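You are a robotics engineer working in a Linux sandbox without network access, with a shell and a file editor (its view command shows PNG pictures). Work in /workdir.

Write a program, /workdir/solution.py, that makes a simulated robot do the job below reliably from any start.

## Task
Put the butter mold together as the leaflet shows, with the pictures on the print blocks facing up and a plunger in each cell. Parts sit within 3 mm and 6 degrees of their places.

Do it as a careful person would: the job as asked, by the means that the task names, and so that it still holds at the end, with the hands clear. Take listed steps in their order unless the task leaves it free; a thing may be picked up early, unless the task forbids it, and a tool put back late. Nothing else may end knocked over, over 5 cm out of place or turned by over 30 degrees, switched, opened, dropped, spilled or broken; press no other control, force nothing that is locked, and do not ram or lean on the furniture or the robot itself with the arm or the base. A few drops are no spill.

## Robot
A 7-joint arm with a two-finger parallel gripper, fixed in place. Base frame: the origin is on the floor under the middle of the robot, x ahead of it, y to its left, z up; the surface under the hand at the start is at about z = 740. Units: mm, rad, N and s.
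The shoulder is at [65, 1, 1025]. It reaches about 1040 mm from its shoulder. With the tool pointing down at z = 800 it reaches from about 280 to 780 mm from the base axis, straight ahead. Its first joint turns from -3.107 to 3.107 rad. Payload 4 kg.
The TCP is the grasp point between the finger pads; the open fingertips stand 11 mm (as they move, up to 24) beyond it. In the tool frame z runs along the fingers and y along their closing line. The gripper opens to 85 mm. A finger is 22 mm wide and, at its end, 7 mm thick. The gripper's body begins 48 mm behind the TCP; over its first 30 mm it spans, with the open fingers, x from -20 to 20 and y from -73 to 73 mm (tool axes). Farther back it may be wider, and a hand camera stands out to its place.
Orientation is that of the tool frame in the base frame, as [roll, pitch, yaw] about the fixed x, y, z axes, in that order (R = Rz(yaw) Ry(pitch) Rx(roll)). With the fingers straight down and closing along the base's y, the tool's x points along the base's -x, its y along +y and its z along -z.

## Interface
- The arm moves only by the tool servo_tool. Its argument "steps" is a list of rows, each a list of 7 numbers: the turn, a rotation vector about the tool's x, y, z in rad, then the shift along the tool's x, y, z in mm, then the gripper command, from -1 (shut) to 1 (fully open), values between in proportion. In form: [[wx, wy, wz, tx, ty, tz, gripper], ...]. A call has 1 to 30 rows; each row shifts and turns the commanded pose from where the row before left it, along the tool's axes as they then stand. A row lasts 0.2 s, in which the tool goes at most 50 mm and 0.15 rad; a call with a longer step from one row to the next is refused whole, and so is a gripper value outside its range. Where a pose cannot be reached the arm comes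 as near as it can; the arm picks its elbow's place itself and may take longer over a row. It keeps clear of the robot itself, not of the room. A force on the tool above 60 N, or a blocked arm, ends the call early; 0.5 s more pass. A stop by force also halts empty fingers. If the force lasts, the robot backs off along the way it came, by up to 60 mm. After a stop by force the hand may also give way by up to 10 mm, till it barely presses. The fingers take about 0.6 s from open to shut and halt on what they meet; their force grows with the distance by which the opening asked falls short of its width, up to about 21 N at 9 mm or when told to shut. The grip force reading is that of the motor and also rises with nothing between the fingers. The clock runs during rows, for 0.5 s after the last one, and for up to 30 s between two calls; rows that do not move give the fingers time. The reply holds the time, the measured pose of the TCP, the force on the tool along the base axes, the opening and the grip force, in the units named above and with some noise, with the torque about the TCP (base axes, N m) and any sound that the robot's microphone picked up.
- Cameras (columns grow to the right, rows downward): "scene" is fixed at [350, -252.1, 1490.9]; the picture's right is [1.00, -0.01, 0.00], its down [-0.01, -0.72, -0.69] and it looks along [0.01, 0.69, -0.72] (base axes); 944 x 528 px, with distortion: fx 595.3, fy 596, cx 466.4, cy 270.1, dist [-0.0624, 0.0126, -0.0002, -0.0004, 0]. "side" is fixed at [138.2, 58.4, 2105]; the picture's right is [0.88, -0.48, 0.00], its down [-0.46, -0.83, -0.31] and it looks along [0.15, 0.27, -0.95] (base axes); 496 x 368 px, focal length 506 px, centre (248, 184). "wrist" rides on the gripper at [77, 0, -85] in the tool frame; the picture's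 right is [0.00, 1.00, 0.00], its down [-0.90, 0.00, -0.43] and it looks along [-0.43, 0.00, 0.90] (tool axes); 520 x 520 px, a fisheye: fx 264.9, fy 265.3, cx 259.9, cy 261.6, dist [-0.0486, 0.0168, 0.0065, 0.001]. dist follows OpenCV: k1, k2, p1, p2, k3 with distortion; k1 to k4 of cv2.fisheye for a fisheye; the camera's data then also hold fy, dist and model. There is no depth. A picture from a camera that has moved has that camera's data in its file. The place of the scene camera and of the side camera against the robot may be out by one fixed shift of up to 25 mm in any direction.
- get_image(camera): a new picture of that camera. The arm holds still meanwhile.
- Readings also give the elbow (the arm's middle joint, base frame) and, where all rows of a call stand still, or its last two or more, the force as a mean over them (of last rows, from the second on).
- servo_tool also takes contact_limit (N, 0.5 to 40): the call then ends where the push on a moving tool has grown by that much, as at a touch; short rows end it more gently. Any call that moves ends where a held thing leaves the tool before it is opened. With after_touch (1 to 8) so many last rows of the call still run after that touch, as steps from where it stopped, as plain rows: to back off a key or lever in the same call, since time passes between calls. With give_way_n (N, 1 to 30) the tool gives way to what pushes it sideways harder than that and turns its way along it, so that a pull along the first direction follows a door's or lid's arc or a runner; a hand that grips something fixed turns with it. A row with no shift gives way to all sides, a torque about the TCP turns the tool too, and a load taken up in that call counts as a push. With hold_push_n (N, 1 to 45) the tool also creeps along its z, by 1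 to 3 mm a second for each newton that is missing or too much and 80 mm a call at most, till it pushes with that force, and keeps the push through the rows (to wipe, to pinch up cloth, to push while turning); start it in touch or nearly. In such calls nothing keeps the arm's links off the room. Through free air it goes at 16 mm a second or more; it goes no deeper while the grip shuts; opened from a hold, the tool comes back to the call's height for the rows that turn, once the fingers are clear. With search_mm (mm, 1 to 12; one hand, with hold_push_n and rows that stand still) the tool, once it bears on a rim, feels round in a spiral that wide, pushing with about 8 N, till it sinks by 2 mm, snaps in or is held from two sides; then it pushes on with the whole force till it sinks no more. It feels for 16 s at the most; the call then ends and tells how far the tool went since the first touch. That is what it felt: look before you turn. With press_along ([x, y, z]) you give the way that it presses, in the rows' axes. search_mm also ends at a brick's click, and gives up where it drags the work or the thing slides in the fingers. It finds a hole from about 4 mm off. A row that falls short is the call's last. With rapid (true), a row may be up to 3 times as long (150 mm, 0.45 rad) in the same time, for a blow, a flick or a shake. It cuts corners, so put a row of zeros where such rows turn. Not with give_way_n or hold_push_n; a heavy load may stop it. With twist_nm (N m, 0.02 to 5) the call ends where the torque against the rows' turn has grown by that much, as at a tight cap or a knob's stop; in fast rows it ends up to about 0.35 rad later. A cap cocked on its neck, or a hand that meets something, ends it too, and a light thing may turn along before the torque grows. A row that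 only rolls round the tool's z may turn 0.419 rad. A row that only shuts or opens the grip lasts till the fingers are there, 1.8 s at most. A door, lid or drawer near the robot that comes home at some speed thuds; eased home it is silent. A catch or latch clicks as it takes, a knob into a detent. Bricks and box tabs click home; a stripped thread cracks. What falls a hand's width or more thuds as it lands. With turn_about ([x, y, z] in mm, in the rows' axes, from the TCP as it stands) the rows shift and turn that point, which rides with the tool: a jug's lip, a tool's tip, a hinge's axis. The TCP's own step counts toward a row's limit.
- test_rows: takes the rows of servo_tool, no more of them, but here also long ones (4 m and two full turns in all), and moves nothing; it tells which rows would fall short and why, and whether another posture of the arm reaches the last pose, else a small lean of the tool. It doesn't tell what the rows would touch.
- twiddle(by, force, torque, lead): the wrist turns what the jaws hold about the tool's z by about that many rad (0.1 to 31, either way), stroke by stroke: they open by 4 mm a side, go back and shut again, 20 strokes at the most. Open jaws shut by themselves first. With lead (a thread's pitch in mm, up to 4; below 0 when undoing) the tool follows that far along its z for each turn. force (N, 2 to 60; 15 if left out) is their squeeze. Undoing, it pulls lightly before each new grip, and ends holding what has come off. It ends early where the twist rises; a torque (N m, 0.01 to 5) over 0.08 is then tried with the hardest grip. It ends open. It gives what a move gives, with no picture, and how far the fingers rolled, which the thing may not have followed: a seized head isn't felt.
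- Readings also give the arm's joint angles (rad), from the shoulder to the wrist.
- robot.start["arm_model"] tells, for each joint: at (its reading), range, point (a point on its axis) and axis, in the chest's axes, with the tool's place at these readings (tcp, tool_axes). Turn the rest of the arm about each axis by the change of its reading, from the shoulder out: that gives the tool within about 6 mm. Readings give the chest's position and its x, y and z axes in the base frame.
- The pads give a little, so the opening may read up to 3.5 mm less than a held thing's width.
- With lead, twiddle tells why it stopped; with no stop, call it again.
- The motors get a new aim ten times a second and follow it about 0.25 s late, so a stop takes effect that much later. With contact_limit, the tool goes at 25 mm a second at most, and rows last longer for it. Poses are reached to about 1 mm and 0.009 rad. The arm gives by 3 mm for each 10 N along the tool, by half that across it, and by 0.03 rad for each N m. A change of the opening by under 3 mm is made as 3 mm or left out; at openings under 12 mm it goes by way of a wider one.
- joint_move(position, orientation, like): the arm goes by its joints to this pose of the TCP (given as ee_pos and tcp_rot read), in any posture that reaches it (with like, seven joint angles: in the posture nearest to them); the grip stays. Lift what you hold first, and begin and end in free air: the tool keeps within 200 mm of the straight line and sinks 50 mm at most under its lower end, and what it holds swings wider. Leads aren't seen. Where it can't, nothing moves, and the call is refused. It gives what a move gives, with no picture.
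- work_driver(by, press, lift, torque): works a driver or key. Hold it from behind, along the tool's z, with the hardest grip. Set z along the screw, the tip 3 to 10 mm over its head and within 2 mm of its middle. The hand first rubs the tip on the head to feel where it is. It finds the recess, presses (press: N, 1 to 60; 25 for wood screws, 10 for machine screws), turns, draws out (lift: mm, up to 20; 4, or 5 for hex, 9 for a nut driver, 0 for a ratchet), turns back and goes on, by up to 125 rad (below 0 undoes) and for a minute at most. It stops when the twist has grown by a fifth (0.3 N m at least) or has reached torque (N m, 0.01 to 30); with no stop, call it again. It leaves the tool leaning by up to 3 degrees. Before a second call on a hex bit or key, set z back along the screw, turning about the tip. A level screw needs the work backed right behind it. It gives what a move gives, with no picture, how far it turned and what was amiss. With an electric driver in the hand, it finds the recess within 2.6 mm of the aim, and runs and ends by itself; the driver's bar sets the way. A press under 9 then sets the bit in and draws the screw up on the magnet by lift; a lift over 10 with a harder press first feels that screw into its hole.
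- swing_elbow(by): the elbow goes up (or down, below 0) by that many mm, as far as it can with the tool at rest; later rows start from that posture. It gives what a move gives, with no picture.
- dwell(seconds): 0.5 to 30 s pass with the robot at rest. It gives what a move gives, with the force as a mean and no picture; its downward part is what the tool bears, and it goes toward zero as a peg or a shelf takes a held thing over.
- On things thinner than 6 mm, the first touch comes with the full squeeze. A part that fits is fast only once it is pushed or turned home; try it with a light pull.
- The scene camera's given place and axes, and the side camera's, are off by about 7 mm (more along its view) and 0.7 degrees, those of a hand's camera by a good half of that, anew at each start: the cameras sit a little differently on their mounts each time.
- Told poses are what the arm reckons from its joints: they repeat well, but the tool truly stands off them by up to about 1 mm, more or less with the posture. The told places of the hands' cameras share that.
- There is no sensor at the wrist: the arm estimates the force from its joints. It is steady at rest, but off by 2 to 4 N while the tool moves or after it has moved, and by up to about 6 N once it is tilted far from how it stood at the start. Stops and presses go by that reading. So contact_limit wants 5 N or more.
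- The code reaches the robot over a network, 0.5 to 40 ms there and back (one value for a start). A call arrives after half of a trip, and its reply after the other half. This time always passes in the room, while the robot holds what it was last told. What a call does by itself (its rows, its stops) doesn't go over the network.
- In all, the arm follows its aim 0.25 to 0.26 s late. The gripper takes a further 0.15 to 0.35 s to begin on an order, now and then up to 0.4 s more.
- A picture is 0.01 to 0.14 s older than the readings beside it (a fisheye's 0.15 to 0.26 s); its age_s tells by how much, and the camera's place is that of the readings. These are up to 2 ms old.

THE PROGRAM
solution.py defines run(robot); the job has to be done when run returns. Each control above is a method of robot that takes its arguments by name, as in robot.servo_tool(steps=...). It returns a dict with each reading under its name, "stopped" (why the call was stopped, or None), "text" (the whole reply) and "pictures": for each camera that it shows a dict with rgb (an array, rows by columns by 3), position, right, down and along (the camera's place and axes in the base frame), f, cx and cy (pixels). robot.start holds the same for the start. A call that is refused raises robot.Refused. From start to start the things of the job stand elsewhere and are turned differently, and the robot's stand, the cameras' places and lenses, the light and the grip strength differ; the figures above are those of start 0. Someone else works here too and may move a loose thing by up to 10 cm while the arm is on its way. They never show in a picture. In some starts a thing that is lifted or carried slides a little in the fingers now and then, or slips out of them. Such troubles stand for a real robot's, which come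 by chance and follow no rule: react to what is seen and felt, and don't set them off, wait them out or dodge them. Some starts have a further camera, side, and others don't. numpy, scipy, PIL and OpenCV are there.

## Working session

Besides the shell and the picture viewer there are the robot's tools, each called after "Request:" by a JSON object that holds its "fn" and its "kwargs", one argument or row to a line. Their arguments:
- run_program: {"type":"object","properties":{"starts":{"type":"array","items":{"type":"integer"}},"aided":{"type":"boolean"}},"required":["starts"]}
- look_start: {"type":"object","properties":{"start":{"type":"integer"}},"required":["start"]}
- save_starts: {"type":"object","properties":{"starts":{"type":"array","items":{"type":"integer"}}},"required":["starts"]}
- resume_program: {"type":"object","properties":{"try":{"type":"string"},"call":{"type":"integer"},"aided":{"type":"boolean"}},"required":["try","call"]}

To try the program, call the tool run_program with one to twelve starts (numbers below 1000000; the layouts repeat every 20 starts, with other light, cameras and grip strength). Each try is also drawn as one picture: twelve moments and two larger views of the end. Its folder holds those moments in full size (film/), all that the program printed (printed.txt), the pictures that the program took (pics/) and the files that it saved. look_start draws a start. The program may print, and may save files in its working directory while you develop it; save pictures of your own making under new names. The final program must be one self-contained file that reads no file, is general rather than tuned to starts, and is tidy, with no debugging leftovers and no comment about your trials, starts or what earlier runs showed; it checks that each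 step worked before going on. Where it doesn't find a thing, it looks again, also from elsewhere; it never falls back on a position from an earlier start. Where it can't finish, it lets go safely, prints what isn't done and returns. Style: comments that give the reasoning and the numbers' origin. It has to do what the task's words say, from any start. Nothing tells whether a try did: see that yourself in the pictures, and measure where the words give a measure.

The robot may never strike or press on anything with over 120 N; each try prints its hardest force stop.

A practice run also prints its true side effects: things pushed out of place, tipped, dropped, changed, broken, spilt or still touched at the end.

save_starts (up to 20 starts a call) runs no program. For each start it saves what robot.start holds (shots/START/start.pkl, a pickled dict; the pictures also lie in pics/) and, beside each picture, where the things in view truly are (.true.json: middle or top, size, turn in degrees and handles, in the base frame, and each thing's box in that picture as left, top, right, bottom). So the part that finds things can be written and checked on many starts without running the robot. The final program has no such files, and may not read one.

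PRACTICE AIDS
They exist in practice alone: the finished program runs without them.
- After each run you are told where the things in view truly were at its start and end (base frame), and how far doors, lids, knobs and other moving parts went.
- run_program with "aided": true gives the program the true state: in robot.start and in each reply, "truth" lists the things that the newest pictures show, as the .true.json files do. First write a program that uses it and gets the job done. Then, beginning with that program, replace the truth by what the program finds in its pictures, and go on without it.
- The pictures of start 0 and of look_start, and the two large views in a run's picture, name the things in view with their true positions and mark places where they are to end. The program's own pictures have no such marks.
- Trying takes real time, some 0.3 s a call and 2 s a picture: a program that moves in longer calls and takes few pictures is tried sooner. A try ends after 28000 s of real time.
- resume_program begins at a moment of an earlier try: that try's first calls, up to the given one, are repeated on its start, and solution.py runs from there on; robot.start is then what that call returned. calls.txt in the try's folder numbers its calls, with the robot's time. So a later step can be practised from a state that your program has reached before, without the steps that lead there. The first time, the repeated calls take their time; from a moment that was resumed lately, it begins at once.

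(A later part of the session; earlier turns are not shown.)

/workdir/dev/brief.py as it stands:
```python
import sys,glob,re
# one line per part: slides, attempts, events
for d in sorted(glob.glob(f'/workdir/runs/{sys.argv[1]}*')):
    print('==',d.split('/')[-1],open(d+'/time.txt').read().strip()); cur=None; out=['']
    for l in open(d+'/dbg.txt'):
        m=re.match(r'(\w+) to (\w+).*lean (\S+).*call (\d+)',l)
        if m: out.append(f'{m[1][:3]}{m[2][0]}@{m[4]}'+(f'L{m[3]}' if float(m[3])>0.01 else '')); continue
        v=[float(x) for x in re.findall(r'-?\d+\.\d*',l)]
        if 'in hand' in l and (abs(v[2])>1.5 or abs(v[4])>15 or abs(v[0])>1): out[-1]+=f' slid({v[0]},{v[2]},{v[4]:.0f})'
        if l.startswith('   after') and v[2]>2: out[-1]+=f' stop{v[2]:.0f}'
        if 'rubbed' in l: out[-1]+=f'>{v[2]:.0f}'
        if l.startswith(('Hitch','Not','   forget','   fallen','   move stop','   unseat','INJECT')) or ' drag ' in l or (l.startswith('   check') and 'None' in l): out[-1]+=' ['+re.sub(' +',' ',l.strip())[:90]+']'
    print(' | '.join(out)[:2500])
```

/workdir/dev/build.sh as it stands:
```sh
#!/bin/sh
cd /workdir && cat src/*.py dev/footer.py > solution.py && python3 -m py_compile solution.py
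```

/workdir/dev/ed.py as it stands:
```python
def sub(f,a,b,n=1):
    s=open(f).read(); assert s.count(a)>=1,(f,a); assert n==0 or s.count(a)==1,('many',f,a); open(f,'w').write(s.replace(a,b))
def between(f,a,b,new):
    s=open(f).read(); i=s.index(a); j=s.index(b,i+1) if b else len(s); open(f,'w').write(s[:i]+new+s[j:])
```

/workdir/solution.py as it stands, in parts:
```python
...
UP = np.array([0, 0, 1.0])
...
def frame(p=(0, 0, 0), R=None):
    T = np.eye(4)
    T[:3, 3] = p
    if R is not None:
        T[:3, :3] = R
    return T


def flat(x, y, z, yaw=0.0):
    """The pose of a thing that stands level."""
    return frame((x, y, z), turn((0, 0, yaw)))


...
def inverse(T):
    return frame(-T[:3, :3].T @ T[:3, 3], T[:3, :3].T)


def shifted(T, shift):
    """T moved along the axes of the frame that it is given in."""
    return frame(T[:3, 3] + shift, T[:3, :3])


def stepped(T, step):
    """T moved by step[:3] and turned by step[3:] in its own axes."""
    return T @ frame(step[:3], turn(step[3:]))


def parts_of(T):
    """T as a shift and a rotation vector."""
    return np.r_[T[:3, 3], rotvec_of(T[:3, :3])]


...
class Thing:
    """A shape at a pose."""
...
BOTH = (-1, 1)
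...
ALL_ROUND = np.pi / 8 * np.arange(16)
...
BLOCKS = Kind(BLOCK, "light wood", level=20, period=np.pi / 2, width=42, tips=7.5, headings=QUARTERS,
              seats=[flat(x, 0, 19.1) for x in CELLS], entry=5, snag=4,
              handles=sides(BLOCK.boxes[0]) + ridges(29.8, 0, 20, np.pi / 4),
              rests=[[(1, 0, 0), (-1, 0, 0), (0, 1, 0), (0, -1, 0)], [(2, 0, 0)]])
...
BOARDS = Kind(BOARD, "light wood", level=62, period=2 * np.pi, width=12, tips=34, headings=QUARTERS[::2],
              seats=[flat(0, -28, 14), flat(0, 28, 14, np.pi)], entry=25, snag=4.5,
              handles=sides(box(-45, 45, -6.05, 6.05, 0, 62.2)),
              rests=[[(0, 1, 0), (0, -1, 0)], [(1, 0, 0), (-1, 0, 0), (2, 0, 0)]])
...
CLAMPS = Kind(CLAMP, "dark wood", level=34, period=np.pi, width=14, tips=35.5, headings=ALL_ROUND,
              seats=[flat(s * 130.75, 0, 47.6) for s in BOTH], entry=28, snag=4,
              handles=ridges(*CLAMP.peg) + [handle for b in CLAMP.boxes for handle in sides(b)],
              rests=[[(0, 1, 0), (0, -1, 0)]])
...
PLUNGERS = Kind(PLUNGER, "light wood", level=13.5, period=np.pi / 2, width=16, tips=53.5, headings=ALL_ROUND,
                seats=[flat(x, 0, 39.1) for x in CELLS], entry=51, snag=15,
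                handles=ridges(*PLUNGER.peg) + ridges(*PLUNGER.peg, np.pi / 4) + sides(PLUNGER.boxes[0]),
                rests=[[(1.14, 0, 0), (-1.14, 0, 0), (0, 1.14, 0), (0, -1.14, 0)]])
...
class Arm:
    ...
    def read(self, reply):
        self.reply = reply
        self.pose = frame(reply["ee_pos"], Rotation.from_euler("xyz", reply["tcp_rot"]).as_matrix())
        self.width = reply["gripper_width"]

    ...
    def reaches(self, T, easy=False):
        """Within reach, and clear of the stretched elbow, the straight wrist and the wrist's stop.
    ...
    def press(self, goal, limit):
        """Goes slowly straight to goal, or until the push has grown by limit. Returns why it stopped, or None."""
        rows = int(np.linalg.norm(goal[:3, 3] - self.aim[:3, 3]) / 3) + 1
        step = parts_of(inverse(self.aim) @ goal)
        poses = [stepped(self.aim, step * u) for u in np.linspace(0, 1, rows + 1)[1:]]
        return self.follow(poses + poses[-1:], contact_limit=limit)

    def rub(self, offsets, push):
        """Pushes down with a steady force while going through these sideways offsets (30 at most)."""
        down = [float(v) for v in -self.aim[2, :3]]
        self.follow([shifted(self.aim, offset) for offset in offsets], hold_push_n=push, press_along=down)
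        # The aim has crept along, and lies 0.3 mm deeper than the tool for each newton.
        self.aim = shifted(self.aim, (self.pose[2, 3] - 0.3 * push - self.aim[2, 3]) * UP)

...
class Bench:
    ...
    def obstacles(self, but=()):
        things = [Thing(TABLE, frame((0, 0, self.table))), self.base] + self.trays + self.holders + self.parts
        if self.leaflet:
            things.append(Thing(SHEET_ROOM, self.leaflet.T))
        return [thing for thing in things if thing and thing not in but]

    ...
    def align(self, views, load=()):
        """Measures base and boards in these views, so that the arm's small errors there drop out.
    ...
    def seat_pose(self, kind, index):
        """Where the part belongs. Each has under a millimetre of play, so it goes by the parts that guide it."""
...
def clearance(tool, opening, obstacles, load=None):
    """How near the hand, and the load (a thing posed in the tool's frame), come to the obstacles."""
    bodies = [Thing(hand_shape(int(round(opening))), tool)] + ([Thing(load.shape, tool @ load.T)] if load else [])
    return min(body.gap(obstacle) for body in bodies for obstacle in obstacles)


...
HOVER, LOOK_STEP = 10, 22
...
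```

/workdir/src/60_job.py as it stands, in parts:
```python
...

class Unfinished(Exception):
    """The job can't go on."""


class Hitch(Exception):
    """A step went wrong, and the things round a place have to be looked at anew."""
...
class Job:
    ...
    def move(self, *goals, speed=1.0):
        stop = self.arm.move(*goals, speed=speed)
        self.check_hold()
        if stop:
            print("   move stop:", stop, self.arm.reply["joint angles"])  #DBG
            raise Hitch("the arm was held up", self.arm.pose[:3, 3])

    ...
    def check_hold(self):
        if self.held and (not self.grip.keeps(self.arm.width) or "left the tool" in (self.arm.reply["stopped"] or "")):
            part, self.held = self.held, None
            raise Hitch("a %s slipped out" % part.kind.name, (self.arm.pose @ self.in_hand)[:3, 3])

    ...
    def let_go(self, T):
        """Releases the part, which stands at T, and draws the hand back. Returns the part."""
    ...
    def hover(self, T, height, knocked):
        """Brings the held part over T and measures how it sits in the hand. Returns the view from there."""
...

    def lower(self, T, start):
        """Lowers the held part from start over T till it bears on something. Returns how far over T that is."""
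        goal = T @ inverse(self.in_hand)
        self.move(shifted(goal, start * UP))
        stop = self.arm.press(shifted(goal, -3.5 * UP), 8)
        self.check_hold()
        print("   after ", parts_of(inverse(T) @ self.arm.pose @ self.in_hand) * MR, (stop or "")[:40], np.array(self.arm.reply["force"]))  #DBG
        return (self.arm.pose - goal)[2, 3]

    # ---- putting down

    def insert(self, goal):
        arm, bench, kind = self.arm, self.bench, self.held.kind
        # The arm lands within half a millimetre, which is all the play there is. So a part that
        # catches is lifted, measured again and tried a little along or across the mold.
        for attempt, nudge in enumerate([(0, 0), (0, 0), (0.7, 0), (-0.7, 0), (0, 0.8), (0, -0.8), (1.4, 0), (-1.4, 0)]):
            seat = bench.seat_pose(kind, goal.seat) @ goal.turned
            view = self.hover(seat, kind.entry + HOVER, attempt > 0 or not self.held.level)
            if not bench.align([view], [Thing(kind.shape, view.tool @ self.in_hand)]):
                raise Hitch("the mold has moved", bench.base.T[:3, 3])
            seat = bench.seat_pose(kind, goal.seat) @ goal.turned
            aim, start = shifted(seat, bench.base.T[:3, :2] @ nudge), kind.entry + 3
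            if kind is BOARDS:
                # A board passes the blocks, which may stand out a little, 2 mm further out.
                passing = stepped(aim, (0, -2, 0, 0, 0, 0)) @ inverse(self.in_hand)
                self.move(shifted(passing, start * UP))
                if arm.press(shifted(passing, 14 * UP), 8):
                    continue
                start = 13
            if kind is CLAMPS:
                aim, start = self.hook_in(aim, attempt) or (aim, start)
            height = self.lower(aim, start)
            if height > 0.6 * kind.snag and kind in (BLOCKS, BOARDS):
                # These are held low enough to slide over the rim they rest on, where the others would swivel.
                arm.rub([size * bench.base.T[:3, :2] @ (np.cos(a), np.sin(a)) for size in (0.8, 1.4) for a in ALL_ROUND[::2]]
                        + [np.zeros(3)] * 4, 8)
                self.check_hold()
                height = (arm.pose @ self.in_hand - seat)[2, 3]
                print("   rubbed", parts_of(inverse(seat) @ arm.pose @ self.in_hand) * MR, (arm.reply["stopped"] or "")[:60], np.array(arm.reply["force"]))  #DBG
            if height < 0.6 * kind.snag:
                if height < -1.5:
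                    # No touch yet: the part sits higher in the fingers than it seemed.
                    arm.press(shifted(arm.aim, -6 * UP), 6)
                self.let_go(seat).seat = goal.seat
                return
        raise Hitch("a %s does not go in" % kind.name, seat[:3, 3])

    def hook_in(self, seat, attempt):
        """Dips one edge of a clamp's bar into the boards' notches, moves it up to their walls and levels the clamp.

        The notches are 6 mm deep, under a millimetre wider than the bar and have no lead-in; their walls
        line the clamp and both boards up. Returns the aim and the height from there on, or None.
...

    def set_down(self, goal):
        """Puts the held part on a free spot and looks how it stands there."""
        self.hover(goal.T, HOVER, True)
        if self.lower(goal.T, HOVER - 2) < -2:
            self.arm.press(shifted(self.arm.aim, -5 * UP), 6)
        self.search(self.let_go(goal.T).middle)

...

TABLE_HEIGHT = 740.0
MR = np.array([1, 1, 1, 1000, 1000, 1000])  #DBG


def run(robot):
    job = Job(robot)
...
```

Request:
{"fn": "run_program", "kwargs": {
  "starts": [45,44,47,54,41,46]
}}

```text
start 45: the program ran to its end; ended at 788 s after 419 calls; force stops 0; side effects: none; picture: runs/024_start45/film.png
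truly, at the start (base frame, mm): marble mold base middle [523.0, -68.0, 752.0], turned 83.0 degrees; print block middle [363.0, -315.0, 754.0], turned -90.0 degrees; print block middle [433.0, -315.0, 754.0], turned -90.0 degrees; print block middle [503.0, -315.0, 754.0], turned -90.0 degrees; print block middle [756.0, -389.0, 750.0], turned 162.0 degrees; grooved side board middle [483.0, 337.0, 775.0], turned -3.0 degrees; grooved side board middle [479.0, 277.0, 775.0], turned -3.0 degrees; mold divider middle [365.0, 204.0, 777.0], turned -3.0 degrees; mold divider middle [420.0, 201.0, 777.0], turned -3.0 degrees; mold divider middle [474.0, 197.0, 777.0], turned -3.0 degrees; mold divider middle [529.0, 194.0, 777.0], turned -3.0 degrees; mold divider middle [584.0, 191.0, 777.0], turned -3.0 degrees; mold clamp middle [486.0, -496.0, 771.0], turned -89.0 degrees; mold clamp middle [533.0, -465.0, 771.0], turned -90.0 degrees; butter plunger middle [363.0, -393.0, 780.0], turned -90.0 degrees; butter plunger middle [433.0, -393.0, 780.0], turned -90.0 degrees
truly, at the end (base frame, mm): marble mold base middle [523.0, -68.0, 752.0], turned 83.0 degrees; print block middle [533.0, 13.0, 769.0], turned -6.0 degrees; print block middle [520.0, -95.0, 769.0], turned -97.0 degrees; print block middle [514.0, -148.0, 769.0], turned -97.0 degrees; print block middle [527.0, -41.0, 769.0], turned -7.0 degrees; grooved side board middle [496.0, -64.0, 785.0], turned -97.0 degrees; grooved side board middle [551.0, -70.0, 785.0], turned 83.0 degrees; mold divider middle [536.0, 40.0, 797.0], turned -97.0 degrees; mold divider middle [511.0, -175.0, 797.0], turned -97.0 degrees; mold divider middle [517.0, -121.0, 797.0], turned -96.0 degrees; mold divider middle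 [523.0, -67.0, 797.0], turned -97.0 degrees; mold divider middle [529.0, -14.0, 797.0], turned -96.0 degrees; mold clamp middle [538.0, 63.0, 815.0], turned -96.0 degrees; mold clamp middle [508.0, -197.0, 815.0], turned -97.0 degrees; butter plunger middle [533.0, 13.0, 815.0], turned -6.0 degrees; butter plunger middle [527.0, -41.0, 815.0], turned -7.0 degrees

start 44: the program ran to its end; ended at 795 s after 427 calls; force stops 0; side effects: none; picture: runs/024_start44/film.png
truly, at the start (base frame, mm): marble mold base middle [561.0, -32.0, 752.0], turned -90.0 degrees; print block middle [363.0, -265.0, 754.0], turned -90.0 degrees; print block middle [433.0, -265.0, 754.0], turned -90.0 degrees; print block middle [503.0, -265.0, 754.0], turned -90.0 degrees; print block middle [651.0, -265.0, 750.0], turned -154.0 degrees; grooved side board middle [467.0, 376.0, 775.0], turned 4.0 degrees; grooved side board middle [470.0, 316.0, 775.0], turned 4.0 degrees; mold divider middle [366.0, 229.0, 777.0], turned 4.0 degrees; mold divider middle [421.0, 233.0, 777.0], turned 4.0 degrees; mold divider middle [476.0, 236.0, 777.0], turned 4.0 degrees; mold divider middle [530.0, 240.0, 777.0], turned 4.0 degrees; mold divider middle [585.0, 243.0, 777.0], turned 4.0 degrees; mold clamp middle [369.0, -401.0, 771.0], turned 71.0 degrees; mold clamp middle [588.0, -450.0, 769.0], turned 82.0 degrees; butter plunger middle [363.0, -343.0, 780.0], turned -90.0 degrees; butter plunger middle [467.0, -430.0, 780.0], turned -27.0 degrees
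truly, at the end (base frame, mm): marble mold base middle [561.0, -32.0, 752.0], turned -90.0 degrees; print block middle [561.0, -5.0, 769.0], turned 0.0 degrees; print block middle [561.0, -59.0, 769.0], turned -90.0 degrees; print block middle [562.0, -113.0, 769.0], turned -90.0 degrees; print block middle [561.0, 48.0, 769.0], turned -89.0 degrees; grooved side board middle [533.0, -32.0, 785.0], turned -90.0 degrees; grooved side board middle [589.0, -32.0, 785.0], turned 90.0 degrees; mold divider middle [560.0, 76.0, 797.0], turned -90.0 degrees; mold divider middle [561.0, -140.0, 797.0], turned -90.0 degrees; mold divider middle [561.0, -86.0, 797.0], turned -90.0 degrees; mold divider middle [561.0, -32.0, 797.0], turned -90.0 degrees; mold divider middle [560.0, 22.0, 797.0], turned -90.0 degrees; mold clamp middle [561.0, -163.0, 815.0], turned 90.0 degrees; mold clamp middle [560.0, 100.0, 815.0], turned 90.0 degrees; butter plunger middle [561.0, 49.0, 815.0], turned 0.0 degrees; butter plunger middle [561.0, -114.0, 815.0], turned 0.0 degrees
Hitch: a block slipped out
Hitch: a plunger is not where it was

start 47: the program ran to its end; ended at 780 s after 441 calls; force stops 0; side effects: none; picture: runs/024_start47/film.png
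truly, at the start (base frame, mm): marble mold base middle [434.0, 386.0, 752.0], turned -143.0 degrees; print block middle [479.0, 175.0, 754.0], turned -45.0 degrees; print block middle [529.0, 225.0, 754.0], turned -45.0 degrees; print block middle [578.0, 274.0, 754.0], turned -45.0 degrees; print block middle [757.0, 418.0, 750.0], turned 156.0 degrees; grooved side board middle [110.0, 672.0, 775.0], turned 42.0 degrees; grooved side board middle [151.0, 627.0, 775.0], turned 42.0 degrees; mold divider middle [123.0, 494.0, 777.0], turned 42.0 degrees; mold divider middle [164.0, 531.0, 777.0], turned 42.0 degrees; mold divider middle [204.0, 568.0, 777.0], turned 42.0 degrees; mold divider middle [245.0, 605.0, 777.0], turned 42.0 degrees; mold divider middle [286.0, 642.0, 777.0], turned 42.0 degrees; mold clamp middle [643.0, 111.0, 771.0], turned 0.0 degrees; mold clamp middle [763.0, 204.0, 769.0], turned 57.0 degrees; butter plunger middle [535.0, 120.0, 780.0], turned -45.0 degrees; butter plunger middle [584.0, 170.0, 780.0], turned -45.0 degrees
truly, at the end (base frame, mm): marble mold base middle [434.0, 386.0, 752.0], turned -143.0 degrees; print block middle [413.0, 370.0, 769.0], turned -53.0 degrees; print block middle [456.0, 402.0, 769.0], turned -53.0 degrees; print block middle [499.0, 435.0, 769.0], turned -53.0 degrees; print block middle [370.0, 338.0, 769.0], turned -143.0 degrees; grooved side board middle [417.0, 409.0, 785.0], turned -143.0 degrees; grooved side board middle [451.0, 363.0, 785.0], turned 37.0 degrees; mold divider middle [520.0, 451.0, 797.0], turned 37.0 degrees; mold divider middle [477.0, 419.0, 797.0], turned 37.0 degrees; mold divider middle [434.0, 386.0, 797.0], turned 37.0 degrees; mold divider middle [391.0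, 354.0, 797.0], turned 37.0 degrees; mold divider middle [348.0, 321.0, 797.0], turned 37.0 degrees; mold clamp middle [330.0, 307.0, 815.0], turned 37.0 degrees; mold clamp middle [538.0, 465.0, 815.0], turned 37.0 degrees; butter plunger middle [370.0, 337.0, 815.0], turned -53.0 degrees; butter plunger middle [412.0, 370.0, 815.0], turned -53.0 degrees

start 54: the program ran to its end; ended at 866 s after 486 calls; force stops 0; side effects: none; picture: runs/024_start54/film.png
truly, at the start (base frame, mm): marble mold base middle [322.0, 442.0, 752.0], turned -141.0 degrees; print block middle [508.0, 138.0, 754.0], turned -42.0 degrees; print block middle [555.0, 190.0, 754.0], turned -42.0 degrees; print block middle [602.0, 241.0, 754.0], turned -42.0 degrees; print block middle [728.0, 323.0, 750.0], turned -96.0 degrees; grooved side board middle [134.0, 669.0, 775.0], turned 45.0 degrees; grooved side board middle [177.0, 626.0, 775.0], turned 45.0 degrees; mold divider middle [156.0, 492.0, 777.0], turned 45.0 degrees; mold divider middle [194.0, 531.0, 777.0], turned 45.0 degrees; mold divider middle [233.0, 570.0, 777.0], turned 45.0 degrees; mold divider middle [272.0, 609.0, 777.0], turned 45.0 degrees; mold divider middle [311.0, 648.0, 777.0], turned 45.0 degrees; mold clamp middle [645.0, 66.0, 771.0], turned -42.0 degrees; mold clamp middle [785.0, 217.0, 769.0], turned 105.0 degrees; butter plunger middle [565.0, 85.0, 780.0], turned -42.0 degrees; butter plunger middle [612.0, 137.0, 780.0], turned -42.0 degrees
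truly, at the end (base frame, mm): marble mold base middle [322.0, 442.0, 752.0], turned -141.0 degrees; print block middle [343.0, 460.0, 769.0], turned -51.0 degrees; print block middle [259.0, 391.0, 769.0], turned 39.0 degrees; print block middle [385.0, 494.0, 769.0], turned -51.0 degrees; print block middle [301.0, 426.0, 769.0], turned -50.0 degrees; grooved side board middle [304.0, 464.0, 785.0], turned -141.0 degrees; grooved side board middle [340.0, 421.0, 785.0], turned 39.0 degrees; mold divider middle [363.0, 477.0, 797.0], turned 39.0 degrees; mold divider middle [322.0, 443.0, 797.0], turned 39.0 degrees; mold divider middle [280.0, 409.0, 797.0], turned 39.0 degrees; mold divider middle [238.0, 374.0, 797.0], turned 39.0 degrees; mold divider middle [405.0, 511.0, 797.0], turned 39.0 degrees; mold clamp middle [221.0, 360.0, 815.0], turned 39.0 degrees; mold clamp middle [424.0, 526.0, 815.0], turned 39.0 degrees; butter plunger middle [259.0, 392.0, 815.0], turned 39.0 degrees; butter plunger middle [300.0, 425.0, 815.0], turned 39.0 degrees
Hitch: a block slipped out
Hitch: a plunger slipped out

start 41: the program ran to its end; ended at 681 s after 379 calls; force stops 0; side effects: none; picture: runs/024_start41/film.png
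truly, at the start (base frame, mm): marble mold base middle [437.0, 477.0, 752.0], turned -51.0 degrees; print block middle [479.0, 175.0, 754.0], turned -45.0 degrees; print block middle [529.0, 225.0, 754.0], turned -45.0 degrees; print block middle [578.0, 274.0, 754.0], turned -45.0 degrees; print block middle [710.0, 370.0, 750.0], turned 68.0 degrees; grooved side board middle [99.0, 715.0, 775.0], turned 41.0 degrees; grooved side board middle [138.0, 670.0, 775.0], turned 41.0 degrees; mold divider middle [107.0, 537.0, 777.0], turned 41.0 degrees; mold divider middle [149.0, 573.0, 777.0], turned 41.0 degrees; mold divider middle [191.0, 609.0, 777.0], turned 41.0 degrees; mold divider middle [232.0, 645.0, 777.0], turned 41.0 degrees; mold divider middle [274.0, 681.0, 777.0], turned 41.0 degrees; mold clamp middle [585.0, 103.0, 771.0], turned 132.0 degrees; mold clamp middle [706.0, 189.0, 771.0], turned -45.0 degrees; butter plunger middle [535.0, 120.0, 780.0], turned -45.0 degrees; butter plunger middle [584.0, 170.0, 780.0], turned -45.0 degrees
truly, at the end (base frame, mm): marble mold base middle [437.0, 477.0, 752.0], turned -51.0 degrees; print block middle [421.0, 498.0, 769.0], turned -51.0 degrees; print block middle [454.0, 456.0, 769.0], turned -51.0 degrees; print block middle [489.0, 414.0, 769.0], turned -51.0 degrees; print block middle [387.0, 540.0, 769.0], turned 129.0 degrees; grooved side board middle [459.0, 495.0, 785.0], turned 129.0 degrees; grooved side board middle [415.0, 460.0, 785.0], turned -51.0 degrees; mold divider middle [506.0, 393.0, 797.0], turned -51.0 degrees; mold divider middle [472.0, 435.0, 797.0], turned -51.0 degrees; mold divider middle [404.0, 519.0, 797.0], turned -51.0 degrees; mold divider middle [438.0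, 477.0, 797.0], turned -51.0 degrees; mold divider middle [370.0, 561.0, 797.0], turned -51.0 degrees; mold clamp middle [355.0, 580.0, 815.0], turned 129.0 degrees; mold clamp middle [519.0, 376.0, 815.0], turned -51.0 degrees; butter plunger middle [387.0, 540.0, 815.0], turned 39.0 degrees; butter plunger middle [421.0, 499.0, 815.0], turned -51.0 degrees

start 46: the program ran to its end; ended at 790 s after 461 calls; force stops 0; side effects: none; picture: runs/024_start46/film.png
truly, at the start (base frame, mm): marble mold base middle [471.0, 332.0, 752.0], turned 63.0 degrees; print block middle [582.0, 65.0, 754.0], turned -48.0 degrees; print block middle [633.0, 112.0, 754.0], turned -48.0 degrees; print block middle [685.0, 159.0, 754.0], turned -48.0 degrees; print block middle [748.0, 202.0, 754.0], turned 67.0 degrees; grooved side board middle [200.0, 564.0, 775.0], turned 58.0 degrees; grooved side board middle [251.0, 531.0, 775.0], turned 58.0 degrees; mold divider middle [259.0, 396.0, 777.0], turned 58.0 degrees; mold divider middle [289.0, 442.0, 777.0], turned 58.0 degrees; mold divider middle [318.0, 488.0, 777.0], turned 58.0 degrees; mold divider middle [348.0, 535.0, 777.0], turned 58.0 degrees; mold divider middle [377.0, 581.0, 777.0], turned 58.0 degrees; mold clamp middle [885.0, 114.0, 767.0], turned 31.0 degrees; mold clamp middle [833.0, 82.0, 771.0], turned 79.0 degrees; butter plunger middle [634.0, 7.0, 780.0], turned -48.0 degrees; butter plunger middle [712.0, 20.0, 780.0], turned 140.0 degrees
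truly, at the end (base frame, mm): marble mold base middle [471.0, 332.0, 752.0], turned 63.0 degrees; print block middle [484.0, 357.0, 769.0], turned -27.0 degrees; print block middle [460.0, 309.0, 769.0], turned -27.0 degrees; print block middle [435.0, 260.0, 769.0], turned -26.0 degrees; print block middle [508.0, 405.0, 769.0], turned 153.0 degrees; grooved side board middle [446.0, 345.0, 785.0], turned -117.0 degrees; grooved side board middle [496.0, 320.0, 785.0], turned 63.0 degrees; mold divider middle [423.0, 236.0, 797.0], turned 63.0 degrees; mold divider middle [471.0, 332.0, 797.0], turned 64.0 degrees; mold divider middle [495.0, 381.0, 797.0], turned 63.0 degrees; mold divider middle [519.0, 429.0, 797.0], turned 63.0 degrees; mold divider middle [447.0, 285.0, 797.0], turned 63.0 degrees; mold clamp middle [530.0, 450.0, 815.0], turned 63.0 degrees; mold clamp middle [413.0, 216.0, 815.0], turned 63.0 degrees; butter plunger middle [435.0, 261.0, 815.0], turned -27.0 degrees; butter plunger middle [459.0, 309.0, 815.0], turned 154.0 degrees
```

```bash
cd /workdir && python3 dev/brief.py 024
```

```text
== 024_start41 429 s real, 75 s cpu
 | blo0@40 | blo2@56 | blo1@72L0.02 | blo3@88L0.3 | boa1@115 | boa0@133L0.15 | div0@162 | div1@180 | div2@196 | div3@212 | div4@229L0.15 | cla0@255 | cla1@276 | plu0@304 | plu1@321 | plu3@338 | plu2@354
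== 024_start44 508 s real, 111 s cpu
 | blo0@40 | blo1@56 | blo3@73 [Hitch: a block slipped out] [fallen block [568.2 13.4 762.9] [-0.2 -0. 1. ] 0.86 False None] | blo3@101L0.17 | blo2@119 | boa1@145 | boa0@163 | div0@192 | div1@208 slid(3.3,-9.6,-53) stop54 slid(-2.5,-2.1,163) | div2@230 | div3@246 | div4@262 | cla0@287 | cla1@306L0.03 | plu0@335 | plu1@351 | plu3@367 | plu2@383 [Hitch: a plunger is not where it was] [forget plunger [ 503.5 -342.7 743.5] 4 742] [fallen plunger [ 426.3 -335.5 743.5] [ 0. -0. 1.] 0.91 True None] | plu2@403
== 024_start45 492 s real, 96 s cpu
 | blo0@40 | blo1@57 | blo3@75 | bloN@92L0.79 | blo2@126 | boa1@153 | boa0@172 | div0@201 | div1@218 slid(0.1,-2.5,0) | div2@234 | div3@250 | div4@266L0.02 | cla0@291 | cla1@311 | plu0@341 | plu3@358 slid(0.1,-5.8,-1) | plu1@376 | plu2@393
== 024_start46 510 s real, 91 s cpu
 | blo0@40 | blo1@56L0.02 | blo2@74L0.03 | blo3@91L0.15 | boa0@117 | boa1@135 stop5>5 slid(0.7,0.3,42) stop5>5 slid(0.5,0.1,38) stop5>5 slid(0.6,-0.0,40) | div4@190 stop50 | div3@212 | div2@229 | div1@245L0.02 | div0@262L0.02 | cla1@288L0.47 slid(0.2,0.8,30) stop2 stop3 slid(0.9,-0.8,101) stop2 | claN@325L0.3 | cla0@356 | plu0@384 | plu1@401 | plu2@419 | plu3@437L0.15
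== 024_start47 492 s real, 88 s cpu
 | blo3@40 | blo2@57 | blo1@75 | bloN@91L0.45 | blo0@123 stop3>-1 | boa0@150 stop5>5 slid(-0.5,0.5,-30) stop5>5 slid(-0.4,0.0,-26) stop5>5 | boa1@195 | div0@225 | div1@241 | div2@257 | div3@274 | div4@292 | cla0@319 | cla1@339L0.31 stop2 | plu3@368 | plu2@384 | plu1@400 | plu0@416
== 024_start54 561 s real, 123 s cpu
 | blo3@46 | blo0@62L0.02 | blo2@79L0.03 | bloN@95L0.26 [Hitch: a block slipped out] [fallen block [608.6 294.2 748.2] [-0.1 0.1 1. ] 0.82 False None] | blo1@121L0.14 | boa0@147 | boa1@166 | div0@197 | div1@214 | div2@230 | div3@247L0.02 stop50 stop51 stop52 stop51 stop51 stop51 stop52 | div4@306 | cla0@333 | cla1@354L0.59 | plu0@383 [Hitch: a plunger slipped out] [fallen plunger [339.7 312.1 739. ] [ 0. -0. 1.] 0.85 True None] | plu0@411 | plu1@429 | plu2@446 | plu3@462
```

```bash
cd /workdir && sh_() { awk -v a="$2" '$0 ~ a {p=1; print; next} /^[a-z]+ to /{p=0} p' runs/$1/dbg.txt | grep -v "check\|refit" | sed 's/stopped in row.*tool//' | cut -c1-130 | head -${3:-40}; }; sh_ 024_start46 "^board to 1" 22; sh_ 024_start47 "^board to 0" 22; sh_ 024_start54 "^divider to 3" 44
```

```text
board to 1 lean 0.0 t 258.5 call 135 width 12 cost 0.0 end lean 0.0
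   offset [ 0.4 -0.2 -0.   1.6  0.  -3.9] width 12.0 28.5 [-0.7, -0.1, 0.1]
   in hand [ 0.1 -0.1 -0.   0.3  0.1 -0.2] 0.71 width 12.0
   base [-0.1  0.5 -0.  -0.  -0.   0.4] 0.88 [71. 81.]
   board [-0.3  0.8 -0.  -0.  -0.  -0.1] 0.86 [262. 304.]
   after  [ 0.1  0.5  4.9 -1.2  4.1 -2.7]   [-2.7 -2.6  0.5]
   rubbed [ 0.2  0.4  4.8 -1.2  0.1 -1.7]  [-4.1 -3.5  6.8]
   in hand [ 0.7 -0.1  0.3 -0.  41.5 -0.1] 0.94 width 12.0
   base [-0.3 -0.4  0.   0.   0.   1.5] 0.98 [81. 83.]
   board [ 0.  -0.6  0.   0.   0.   1.1] 0.96 [294. 306.]
   after  [ 0.6 -0.4  4.9 -3.2  4.6 -4.4]   [-1.8  0.9 -1. ]
   rubbed [ 0.6 -0.1  4.8 -3.2  1.6 -4.4]  [-4.6 -2.   6.3]
   in hand [ 0.5 -0.   0.1 -0.4 38.2  1. ] 0.87 width 12.0
   base [-0.2 -0.  -0.  -0.  -0.   0.3] 0.99 [80. 81.]
   board [ 0.   0.1 -0.  -0.  -0.  -1. ] 0.96 [294. 303.]
   after  [ 0.7 -0.2  5.1 -3.6  4.8 -4.9]   [-3.2 -2.1  0.9]
   rubbed [ 0.1 -0.   5.1 -3.6  1.8 -3.9]  [-4.5 -2.8  7.1]
   in hand [ 0.6 -0.1 -0.   0.2 39.7 -0.2] 0.91 width 12.0
   base [-0.3 -0.1 -0.  -0.  -0.   0.4] 1.0 [80. 80.]
   board [ 0.  -0.1  0.  -0.  -0.   0.2] 0.95 [290. 301.]
   after  [-0.1 -0.3  0.3 -3.4  2.6  1.3]   [-1.8  0.   0.2]
   base [ 0.8  0.1 -0.  -0.   0.  -1. ] 0.96 [530. 553.]
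board to 0 lean 0.0 t 296.5 call 150 width 12 cost 0.0 end lean 0.0
   offset [-0.3  0.3  0.5 -0.6 -0.  -0.7] width 12.0 22.9 [-1.4, 1.1, 0.3]
   in hand [ 0.  -0.2  0.   0.7 -0.6 -0.3] 0.94 width 12.0
   base [-0.   0.2  0.  -0.  -0.  -1.1] 1.0 [207. 207.]
   after  [-0.2 -0.2  4.8  2.3 -2.6 -1.4]   [-2.6 -0.5  0.3]
   rubbed [-0.2 -0.1  4.7  2.3 -0.6 -1.4]  [-5.5 -3.4  7.4]
   in hand [ -0.5   0.    0.5  -1.  -29.7   1.7] 0.95 width 12.0
   base [-0.1 -0.2 -0.  -0.   0.   1.2] 1.0 [204. 204.]
   after  [ 0.7 -0.4  5.2  0.1 -8.4 -0.8]   [-3.3  0.9  0.9]
   rubbed [ 0.6 -0.4  5.   0.1 -8.4 -0.8]  [-3.9 -0.3  6.3]
   in hand [ -0.4   0.    0.   -0.6 -26.1  -0. ] 0.98 width 12.0
   base [-0.1  0.3  0.  -0.  -0.   0.5] 1.0 [200. 200.]
   after  [-0.2  0.   5.3  0.7 -4.4 -1.5]   [-1.3  0.8 -2.5]
   rubbed [ 0.5  0.   5.2  2.7 -0.4 -1.6]  [-5.5 -2.4  7.3]
   in hand [-0.1 -0.   0.  -0.5 -0.2 -0.7] 0.9 width 12.0
   base [-0.3 -0.6 -0.  -0.   0.  -1.3] 1.0 [196. 196.]
   after  [ 0.7  0.2  0.4  2.2  2.4 -0.9]   [-0.6  0.1  1.2]
divider to 3 lean 0.02 t 462.9 call 247 width 10 cost 0.0 end lean 0.0
   offset [0.2 0.1 0.  5.  0.6 6.4] width 9.9 23.4 [2.7, 1.1, 0.9]
   in hand [-0.1 -0.3  0.  -0.9  0.4 -1.3] 0.86 width 9.9
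   base [ 0.1  0.2  0.  -0.  -0.   0.1] 0.64 [16. 22.]
   board [-0.1  0.2  0.  -0.  -0.   1.2] 0.84 [189. 228.]
   board [ 0.2 -0.4  0.   0.   0.   0.1] 0.97 [356. 400.]
   after  [-0.2  0.1 50.2 -3.  -2.7 -0.7]   [ 2.2 -0.6 -0.9]
   in hand [-0.1 -0.2  0.1 -0.1  0.2 -0.5] 0.86 width 9.9
   base [ 0.   0.3  0.  -0.  -0.   0.7] 0.87 [26. 30.]
   board [ 0.   0.   0.   0.  -0.   0.1] 0.83 [194. 232.]
   board [-0.1 -0.   0.   0.  -0.  -0.4] 0.98 [363. 405.]
   after  [-0.4 -0.1 51.3 -2.8 -4.5 -1.1]   [ 1.2 -0.4 -1.2]
   in hand [-0.1 -0.   0.1  0.5  0.3  0.1] 0.77 width 9.9
   base [ 0.1  0.2  0.  -0.  -0.   0.7] 0.79 [23. 29.]
   board [ 0.1 -0.2  0.   0.   0.  -0.7] 0.8 [185. 231.]
   board [-0.   0.1  0.  -0.  -0.  -0.6] 0.96 [352. 405.]
   after  [ 0.7 -0.1 52.5 -0.5 -5.  -2.6]   [2.9 1.  0.6]
   in hand [-0.1 -0.   0.   0.1  0.3  0.2] 0.77 width 9.9
   base [ 0.2 -0.   0.   0.  -0.  -0.1] 0.79 [23. 29.]
   board [-0.  -0.   0.   0.  -0.   0.1] 0.8 [184. 231.]
   board [ 0.1 -0.   0.  -0.  -0.  -0.3] 0.97 [352. 405.]
   after  [-0.4  0.2 50.7 -2.2 -3.1 -2.7]   [ 0.7 -1.1 -1.4]
   in hand [-0.   0.   0.   0.4  0.2  0.4] 0.73 width 9.9
   base [-0.2  0.1 -0.   0.   0.  -0.1] 0.83 [25. 30.]
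   board [-0.1 -0.1  0.   0.   0.  -0.3] 0.89 [205. 233.]
   board [ 0.1  0.2 -0.  -0.  -0.  -0.3] 0.98 [375. 406.]
   after  [-0.6 -0.4 51.2 -2.  -3.5 -2.8]   [ 0.9 -0.1  0.7]
   in hand [-0.  -0.   0.   0.4  0.1  0.3] 0.75 width 9.9
   base [ 0.1 -0.5 -0.   0.  -0.   0.2] 0.93 [ 94. 101.]
   board [ 0.   0.1  0.  -0.  -0.   0.4] 0.81 [259. 304.]
   board [ 0.  -0.1  0.   0.  -0.  -0.2] 0.98 [428. 476.]
   after  [-0.5  0.3 50.7  0.1 -3.9 -3.6]   [1.7 0.6 0. ]
   in hand [ 0.  -0.  -0.   0.5  0.2  0.2] 0.82 width 9.9
   base [-0.2  0.2 -0.   0.   0.  -0.3] 0.68 [17. 22.]
   board [-0.1  0.   0.   0.  -0.   0.7] 0.87 [195. 227.]
   board [-0.1 -0.1  0.   0.   0.   0.1] 0.98 [365. 400.]
   after  [ 0.6  0.2 52.4  4.3 -6.3  3.1]   [2.8 0.3 0.5]
   in hand [ 0.  -0.  -0.   0.4  0.1  0.3] 0.84 width 9.9
   base [-0.3  0.2 -0.   0.   0.   0.2] 0.68 [17. 22.]
   board [ 0.1 -0.1  0.   0.   0.   0.2] 0.85 [190. 226.]
   board [-0.1  0.2  0.  -0.   0.   0.1] 0.99 [361. 399.]
   after  [0.1 0.2 0.4 4.4 2.5 1.4]  [ 2.7 -0.9  5.2]
```

```bash
cd /workdir && cat > /tmp/e.py <<'E'
exec(open('/workdir/dev/ed.py').read())
between('src/60_job.py','    def insert(self, goal):','    def set_down','''    def insert(self, goal):
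        arm, bench, kind = self.arm, self.bench, self.held.kind
        # The arm lands within half a millimetre, which is all the play there is. So a part that
        # catches is lifted, measured again and tried a little along or across the mold.
        for attempt, nudge in enumerate(NUDGES):
            seat = bench.seat_pose(kind, goal.seat) @ goal.turned
            view = self.hover(seat, kind.entry + HOVER, attempt > 0 or not self.held.level)
            if not bench.align([view], [Thing(kind.shape, view.tool @ self.in_hand)]):
                raise Hitch("the mold has moved", bench.base.T[:3, 3])
            seat = bench.seat_pose(kind, goal.seat) @ goal.turned
            height = self.enter(shifted(seat, bench.base.T[:3, :2] @ nudge), attempt)
            if height < 0.6 * kind.snag:
                if height < -1.5:
                    # No touch yet: the part sits higher in the fingers than it seemed.
                    arm.press(shifted(arm.aim, -6 * UP), 6)
                self.let_go(seat).seat = goal.seat
                return
        raise Hitch("a %s does not go in" % kind.name, seat[:3, 3])

    def enter(self, seat, attempt):
        """Works the held part down into a seat. Returns how far over it the part ends."""
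        kind = self.held.kind
        if kind is BOARDS:
            # A board passes the blocks, which may stand out a little, 2 mm further out.
            height = self.lower(stepped(seat, (0, -2, 0, 0, 0, 0)), kind.entry + 3, 14)
            return height if height > 16 else self.hook_in(seat, (145.9, 0, 0), 10, 0.035, attempt)
        if kind is CLAMPS:
            height = self.lower(seat, kind.entry + 3, 12)
            return height if height > 14 else self.hook_in(seat, (7, 0, 22.5), 6.1, 0.25, attempt)
        height = self.lower(seat, kind.entry + 3)
        if height > 0.6 * kind.snag and kind is not PLUNGERS:
            # A block is held low enough to slide any way on the rim it rests on; a divider would swivel but for the
            # way across the pads. Friction and the arm's give swallow the first millimetre.
            ways = [(np.cos(a), np.sin(a) * (kind is BLOCKS)) for a in ALL_ROUND[::2]]
            self.arm.rub([size * self.bench.base.T[:3, :2] @ way for size in (1.2, 2.4) for way in ways] + [np.zeros(3)] * 6, 8)
            self.check_hold()
            height = (self.arm.pose @ self.in_hand - seat)[2, 3]
            print("   rubbed", parts_of(inverse(seat) @ self.arm.pose @ self.in_hand) * MR, (self.arm.reply["stopped"] or "")[:60], np.array(self.arm.reply["force"]))  #DBG
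            if 2 < height < kind.entry - 5:
                height = self.lower(seat, height + 1)
        return height

    def hook_in(self, seat, edge, rim, tilt, attempt):
        """Dips one edge of the held part into its slot, moves it up to the slot's wall, levels the part and lowers it.

        The slots for boards and clamps have no lead-in, but their walls line a tilted part up.
        edge is a point on the part's lower edge, and rim the slot's depth. Returns how far over the seat the part ends.
        """
        def pose(side, along, height, angle):
            pivot = frame(np.multiply(edge, (side, 1, 1)))
            return stepped(seat @ pivot, (along * side, 0, height, 0, angle * side, 0)) @ inverse(pivot) @ inverse(self.in_hand)

        # Halfway down its tilt the one edge is in the slot and the other still clears the rim.
        dip = rim - edge[0] * tilt
        ways = []
        for side in BOTH:
            way = [pose(side, *step) for step in ((-2, rim + 4, tilt), (-2, dip, tilt), (1.7, dip, tilt), (1.7, rim - 3, 0))]
            room = min(clearance(T, self.arm.width, self.bench.obstacles()) for T in way)
            if room > 0.5 and all(self.arm.reaches(T, easy=True) for T in way):
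                ways.append((-room, side, way))
        if not ways:
            return self.lower(seat, rim + 3)
        _, side, way = sorted(ways)[attempt % len(ways)]
        self.move(way[0], speed=0.5)
        if self.arm.press(way[1], 8):
            print("   dip stopped")  #DBG
            return rim
        self.move(*way[2:], speed=0.5)
        print("   hook", side, np.array(self.arm.reply["force"]), [round(w[0], 1) for w in ways])  #DBG
        return self.lower(stepped(seat, (0.8 * side, 0, 0, 0, 0, 0)), rim - 3.5)

''')
between('src/60_job.py','    def lower(self, T, start):','    # ---- putting down','''    def lower(self, T, start, end=-3.5):
        """Lowers the held part from start to end over T, or till it bears on something. Returns how far over T it is then."""
        goal = T @ inverse(self.in_hand)
        self.move(shifted(goal, start * UP))
        stop = self.arm.press(shifted(goal, end * UP), 8)
        self.check_hold()
        print("   after " if stop or end < 0 else "   passed", parts_of(inverse(T) @ self.arm.pose @ self.in_hand) * MR, (stop or "")[:14], np.array(self.arm.reply["force"]))  #DBG
        return (self.arm.pose - goal)[2, 3]

''')
sub('src/60_job.py','''class Unfinished(Exception):''','''TABLE_HEIGHT = 740.0
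NUDGES = [(0, 0), (0, 0), (0, 0.7), (0, -0.7), (0.8, 0), (-0.8, 0), (1.5, 0.5), (-1.5, -0.5), (0.5, -1.3), (-0.5, 1.3)]


class Unfinished(Exception):''')
sub('src/60_job.py','''TABLE_HEIGHT = 740.0
MR =''','''MR =''')
E
python3 /tmp/e.py && cat > dev/exp_grid.py <<'E'

def _insert(job, goal):
    bench, kind = job.bench, job.held.kind; res = []
    for n, err in enumerate(GRID):
        seat = bench.seat_pose(kind, goal.seat) @ goal.turned
        view = job.hover(seat, kind.entry + HOVER, n > 0)
        bench.align([view], [Thing(kind.shape, view.tool @ job.in_hand)])
        seat = bench.seat_pose(kind, goal.seat) @ goal.turned
        seat = shifted(seat, bench.base.T[:3, :2] @ err[:2]) @ flat(0, 0, 0, err[2])
        print("   err", err); res.append("%s:%.0f" % (",".join(map(str, err)), job.enter(seat, n)))
    print(" ".join(res).strip()); raise SystemExit
Job.insert = _insert
GRID = [(0,0,0),(0,0,0),(1,0,0),(1,0,0),(-1,0,0),(-1,0,0),(0,.6,0),(0,.6,0),(0,-.6,0),(0,-.6,0),(0,0,.004),(0,0,-.004)]
E
sh dev/build.sh; cat dev/exp_grid.py >> solution.py
```

```text
(no output)
```

Request:
{"fn": "resume_program", "kwargs": {
  "try": "024_start46",
  "call": 135
}}

```text
start 46: the program crashed; ended at 262 s after 0 calls; force stops 0; side effects: none; picture: runs/025_start46/film.png
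truly, at the start (base frame, mm): marble mold base middle [471.0, 332.0, 752.0], turned 63.0 degrees; print block middle [582.0, 65.0, 754.0], turned -48.0 degrees; print block middle [633.0, 112.0, 754.0], turned -48.0 degrees; print block middle [685.0, 159.0, 754.0], turned -48.0 degrees; print block middle [748.0, 202.0, 754.0], turned 67.0 degrees; grooved side board middle [200.0, 564.0, 775.0], turned 58.0 degrees; grooved side board middle [251.0, 531.0, 775.0], turned 58.0 degrees; mold divider middle [259.0, 396.0, 777.0], turned 58.0 degrees; mold divider middle [289.0, 442.0, 777.0], turned 58.0 degrees; mold divider middle [318.0, 488.0, 777.0], turned 58.0 degrees; mold divider middle [348.0, 535.0, 777.0], turned 58.0 degrees; mold divider middle [377.0, 581.0, 777.0], turned 58.0 degrees; mold clamp middle [885.0, 114.0, 767.0], turned 31.0 degrees; mold clamp middle [833.0, 82.0, 771.0], turned 79.0 degrees; butter plunger middle [634.0, 7.0, 780.0], turned -48.0 degrees; butter plunger middle [712.0, 20.0, 780.0], turned 140.0 degrees
truly, at the end (base frame, mm): marble mold base middle [471.0, 332.0, 752.0], turned 63.0 degrees; print block middle [484.0, 356.0, 769.0], turned -26.0 degrees; print block middle [460.0, 308.0, 769.0], turned -27.0 degrees; print block middle [435.0, 260.0, 769.0], turned -26.0 degrees; print block middle [508.0, 405.0, 769.0], turned 153.0 degrees; grooved side board middle [200.0, 564.0, 775.0], turned 58.0 degrees; grooved side board middle [496.0, 320.0, 785.0], turned 64.0 degrees; mold divider middle [259.0, 396.0, 777.0], turned 58.0 degrees; mold divider middle [289.0, 442.0, 777.0], turned 58.0 degrees; mold divider middle [318.0, 488.0, 777.0], turned 58.0 degrees; mold divider middle [348.0, 535.0, 777.0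], turned 58.0 degrees; mold divider middle [377.0, 581.0, 777.0], turned 58.0 degrees; mold clamp middle [885.0, 114.0, 767.0], turned 31.0 degrees; mold clamp middle [833.0, 82.0, 771.0], turned 79.0 degrees; butter plunger middle [634.0, 7.0, 780.0], turned -48.0 degrees; butter plunger middle [712.0, 20.0, 780.0], turned 140.0 degrees
resume from 0

Traceback (most recent call last):
  File "solution.py", line 2133, in run
    if "arm_model" not in robot.start or robot.start["time"] > 1: _resume(REC)
                                                                  ~~~~~~~^^^^^
  File "solution.py", line 2106, in _resume
    print("resume from", len(c)); c = c[0]
                                      ~^^^
IndexError: list index out of range
```

Request:
{"fn": "resume_program", "kwargs": {
  "try": "024_start47",
  "call": 150
}}

```text
start 47: the program crashed; ended at 299 s after 0 calls; force stops 0; side effects: none; picture: runs/026_start47/film.png
truly, at the start (base frame, mm): marble mold base middle [434.0, 386.0, 752.0], turned -143.0 degrees; print block middle [479.0, 175.0, 754.0], turned -45.0 degrees; print block middle [529.0, 225.0, 754.0], turned -45.0 degrees; print block middle [578.0, 274.0, 754.0], turned -45.0 degrees; print block middle [757.0, 418.0, 750.0], turned 156.0 degrees; grooved side board middle [110.0, 672.0, 775.0], turned 42.0 degrees; grooved side board middle [151.0, 627.0, 775.0], turned 42.0 degrees; mold divider middle [123.0, 494.0, 777.0], turned 42.0 degrees; mold divider middle [164.0, 531.0, 777.0], turned 42.0 degrees; mold divider middle [204.0, 568.0, 777.0], turned 42.0 degrees; mold divider middle [245.0, 605.0, 777.0], turned 42.0 degrees; mold divider middle [286.0, 642.0, 777.0], turned 42.0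 degrees; mold clamp middle [643.0, 111.0, 771.0], turned 0.0 degrees; mold clamp middle [763.0, 204.0, 769.0], turned 57.0 degrees; butter plunger middle [535.0, 120.0, 780.0], turned -45.0 degrees; butter plunger middle [584.0, 170.0, 780.0], turned -45.0 degrees
truly, at the end (base frame, mm): marble mold base middle [434.0, 386.0, 752.0], turned -143.0 degrees; print block middle [413.0, 370.0, 769.0], turned -53.0 degrees; print block middle [456.0, 402.0, 769.0], turned -53.0 degrees; print block middle [498.0, 435.0, 769.0], turned -53.0 degrees; print block middle [369.0, 338.0, 769.0], turned -143.0 degrees; grooved side board middle [110.0, 672.0, 775.0], turned 42.0 degrees; grooved side board middle [151.0, 627.0, 775.0], turned 42.0 degrees; mold divider middle [123.0, 494.0, 777.0], turned 42.0 degrees; mold divider middle [164.0, 531.0, 777.0], turned 42.0 degrees; mold divider middle [204.0, 568.0, 777.0], turned 42.0 degrees; mold divider middle [245.0, 605.0, 777.0], turned 42.0 degrees; mold divider middle [286.0, 642.0, 777.0], turned 42.0 degrees; mold clamp middle [643.0, 111.0, 771.0], turned 0.0 degrees; mold clamp middle [763.0, 204.0, 769.0], turned 57.0 degrees; butter plunger middle [535.0, 120.0, 780.0], turned -45.0 degrees; butter plunger middle [584.0, 170.0, 780.0], turned -45.0 degrees
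resume from 0

Traceback (most recent call last):
  File "solution.py", line 2133, in run
    if "arm_model" not in robot.start or robot.start["time"] > 1: _resume(REC)
                                                                  ~~~~~~~^^^^^
  File "solution.py", line 2106, in _resume
    print("resume from", len(c)); c = c[0]
                                      ~^^^
IndexError: list index out of range
```

Request:
{"fn": "resume_program", "kwargs": {
  "try": "024_start54",
  "call": 247
}}

```text
start 54: the program crashed; ended at 470 s after 0 calls; force stops 0; side effects: none; picture: runs/027_start54/film.png
truly, at the start (base frame, mm): marble mold base middle [322.0, 442.0, 752.0], turned -141.0 degrees; print block middle [508.0, 138.0, 754.0], turned -42.0 degrees; print block middle [555.0, 190.0, 754.0], turned -42.0 degrees; print block middle [602.0, 241.0, 754.0], turned -42.0 degrees; print block middle [728.0, 323.0, 750.0], turned -96.0 degrees; grooved side board middle [134.0, 669.0, 775.0], turned 45.0 degrees; grooved side board middle [177.0, 626.0, 775.0], turned 45.0 degrees; mold divider middle [156.0, 492.0, 777.0], turned 45.0 degrees; mold divider middle [194.0, 531.0, 777.0], turned 45.0 degrees; mold divider middle [233.0, 570.0, 777.0], turned 45.0 degrees; mold divider middle [272.0, 609.0, 777.0], turned 45.0 degrees; mold divider middle [311.0, 648.0, 777.0], turned 45.0 degrees; mold clamp middle [645.0, 66.0, 771.0], turned -42.0 degrees; mold clamp middle [785.0, 217.0, 769.0], turned 105.0 degrees; butter plunger middle [565.0, 85.0, 780.0], turned -42.0 degrees; butter plunger middle [612.0, 137.0, 780.0], turned -42.0 degrees
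truly, at the end (base frame, mm): marble mold base middle [322.0, 442.0, 752.0], turned -141.0 degrees; print block middle [343.0, 460.0, 769.0], turned -51.0 degrees; print block middle [259.0, 391.0, 769.0], turned 39.0 degrees; print block middle [385.0, 494.0, 769.0], turned -51.0 degrees; print block middle [300.0, 426.0, 769.0], turned -50.0 degrees; grooved side board middle [304.0, 465.0, 785.0], turned -141.0 degrees; grooved side board middle [340.0, 421.0, 785.0], turned 39.0 degrees; mold divider middle [156.0, 493.0, 777.0], turned 45.0 degrees; mold divider middle [322.0, 443.0, 797.0], turned 40.0 degrees; mold divider middle [280.0, 409.0, 797.0], turned 40.0 degrees; mold divider middle [238.0, 375.0, 797.0], turned 40.0 degrees; mold divider middle [312.0, 648.0, 777.0], turned 45.0 degrees; mold clamp middle [645.0, 66.0, 771.0], turned -42.0 degrees; mold clamp middle [785.0, 217.0, 769.0], turned 105.0 degrees; butter plunger middle [565.0, 85.0, 780.0], turned -42.0 degrees; butter plunger middle [612.0, 137.0, 780.0], turned -42.0 degrees
resume from 0

Traceback (most recent call last):
  File "solution.py", line 2133, in run
    if "arm_model" not in robot.start or robot.start["time"] > 1: _resume(REC)
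                                                                  ~~~~~~~^^^^^
  File "solution.py", line 2106, in _resume
    print("resume from", len(c)); c = c[0]
                                      ~^^^
IndexError: list index out of range
```

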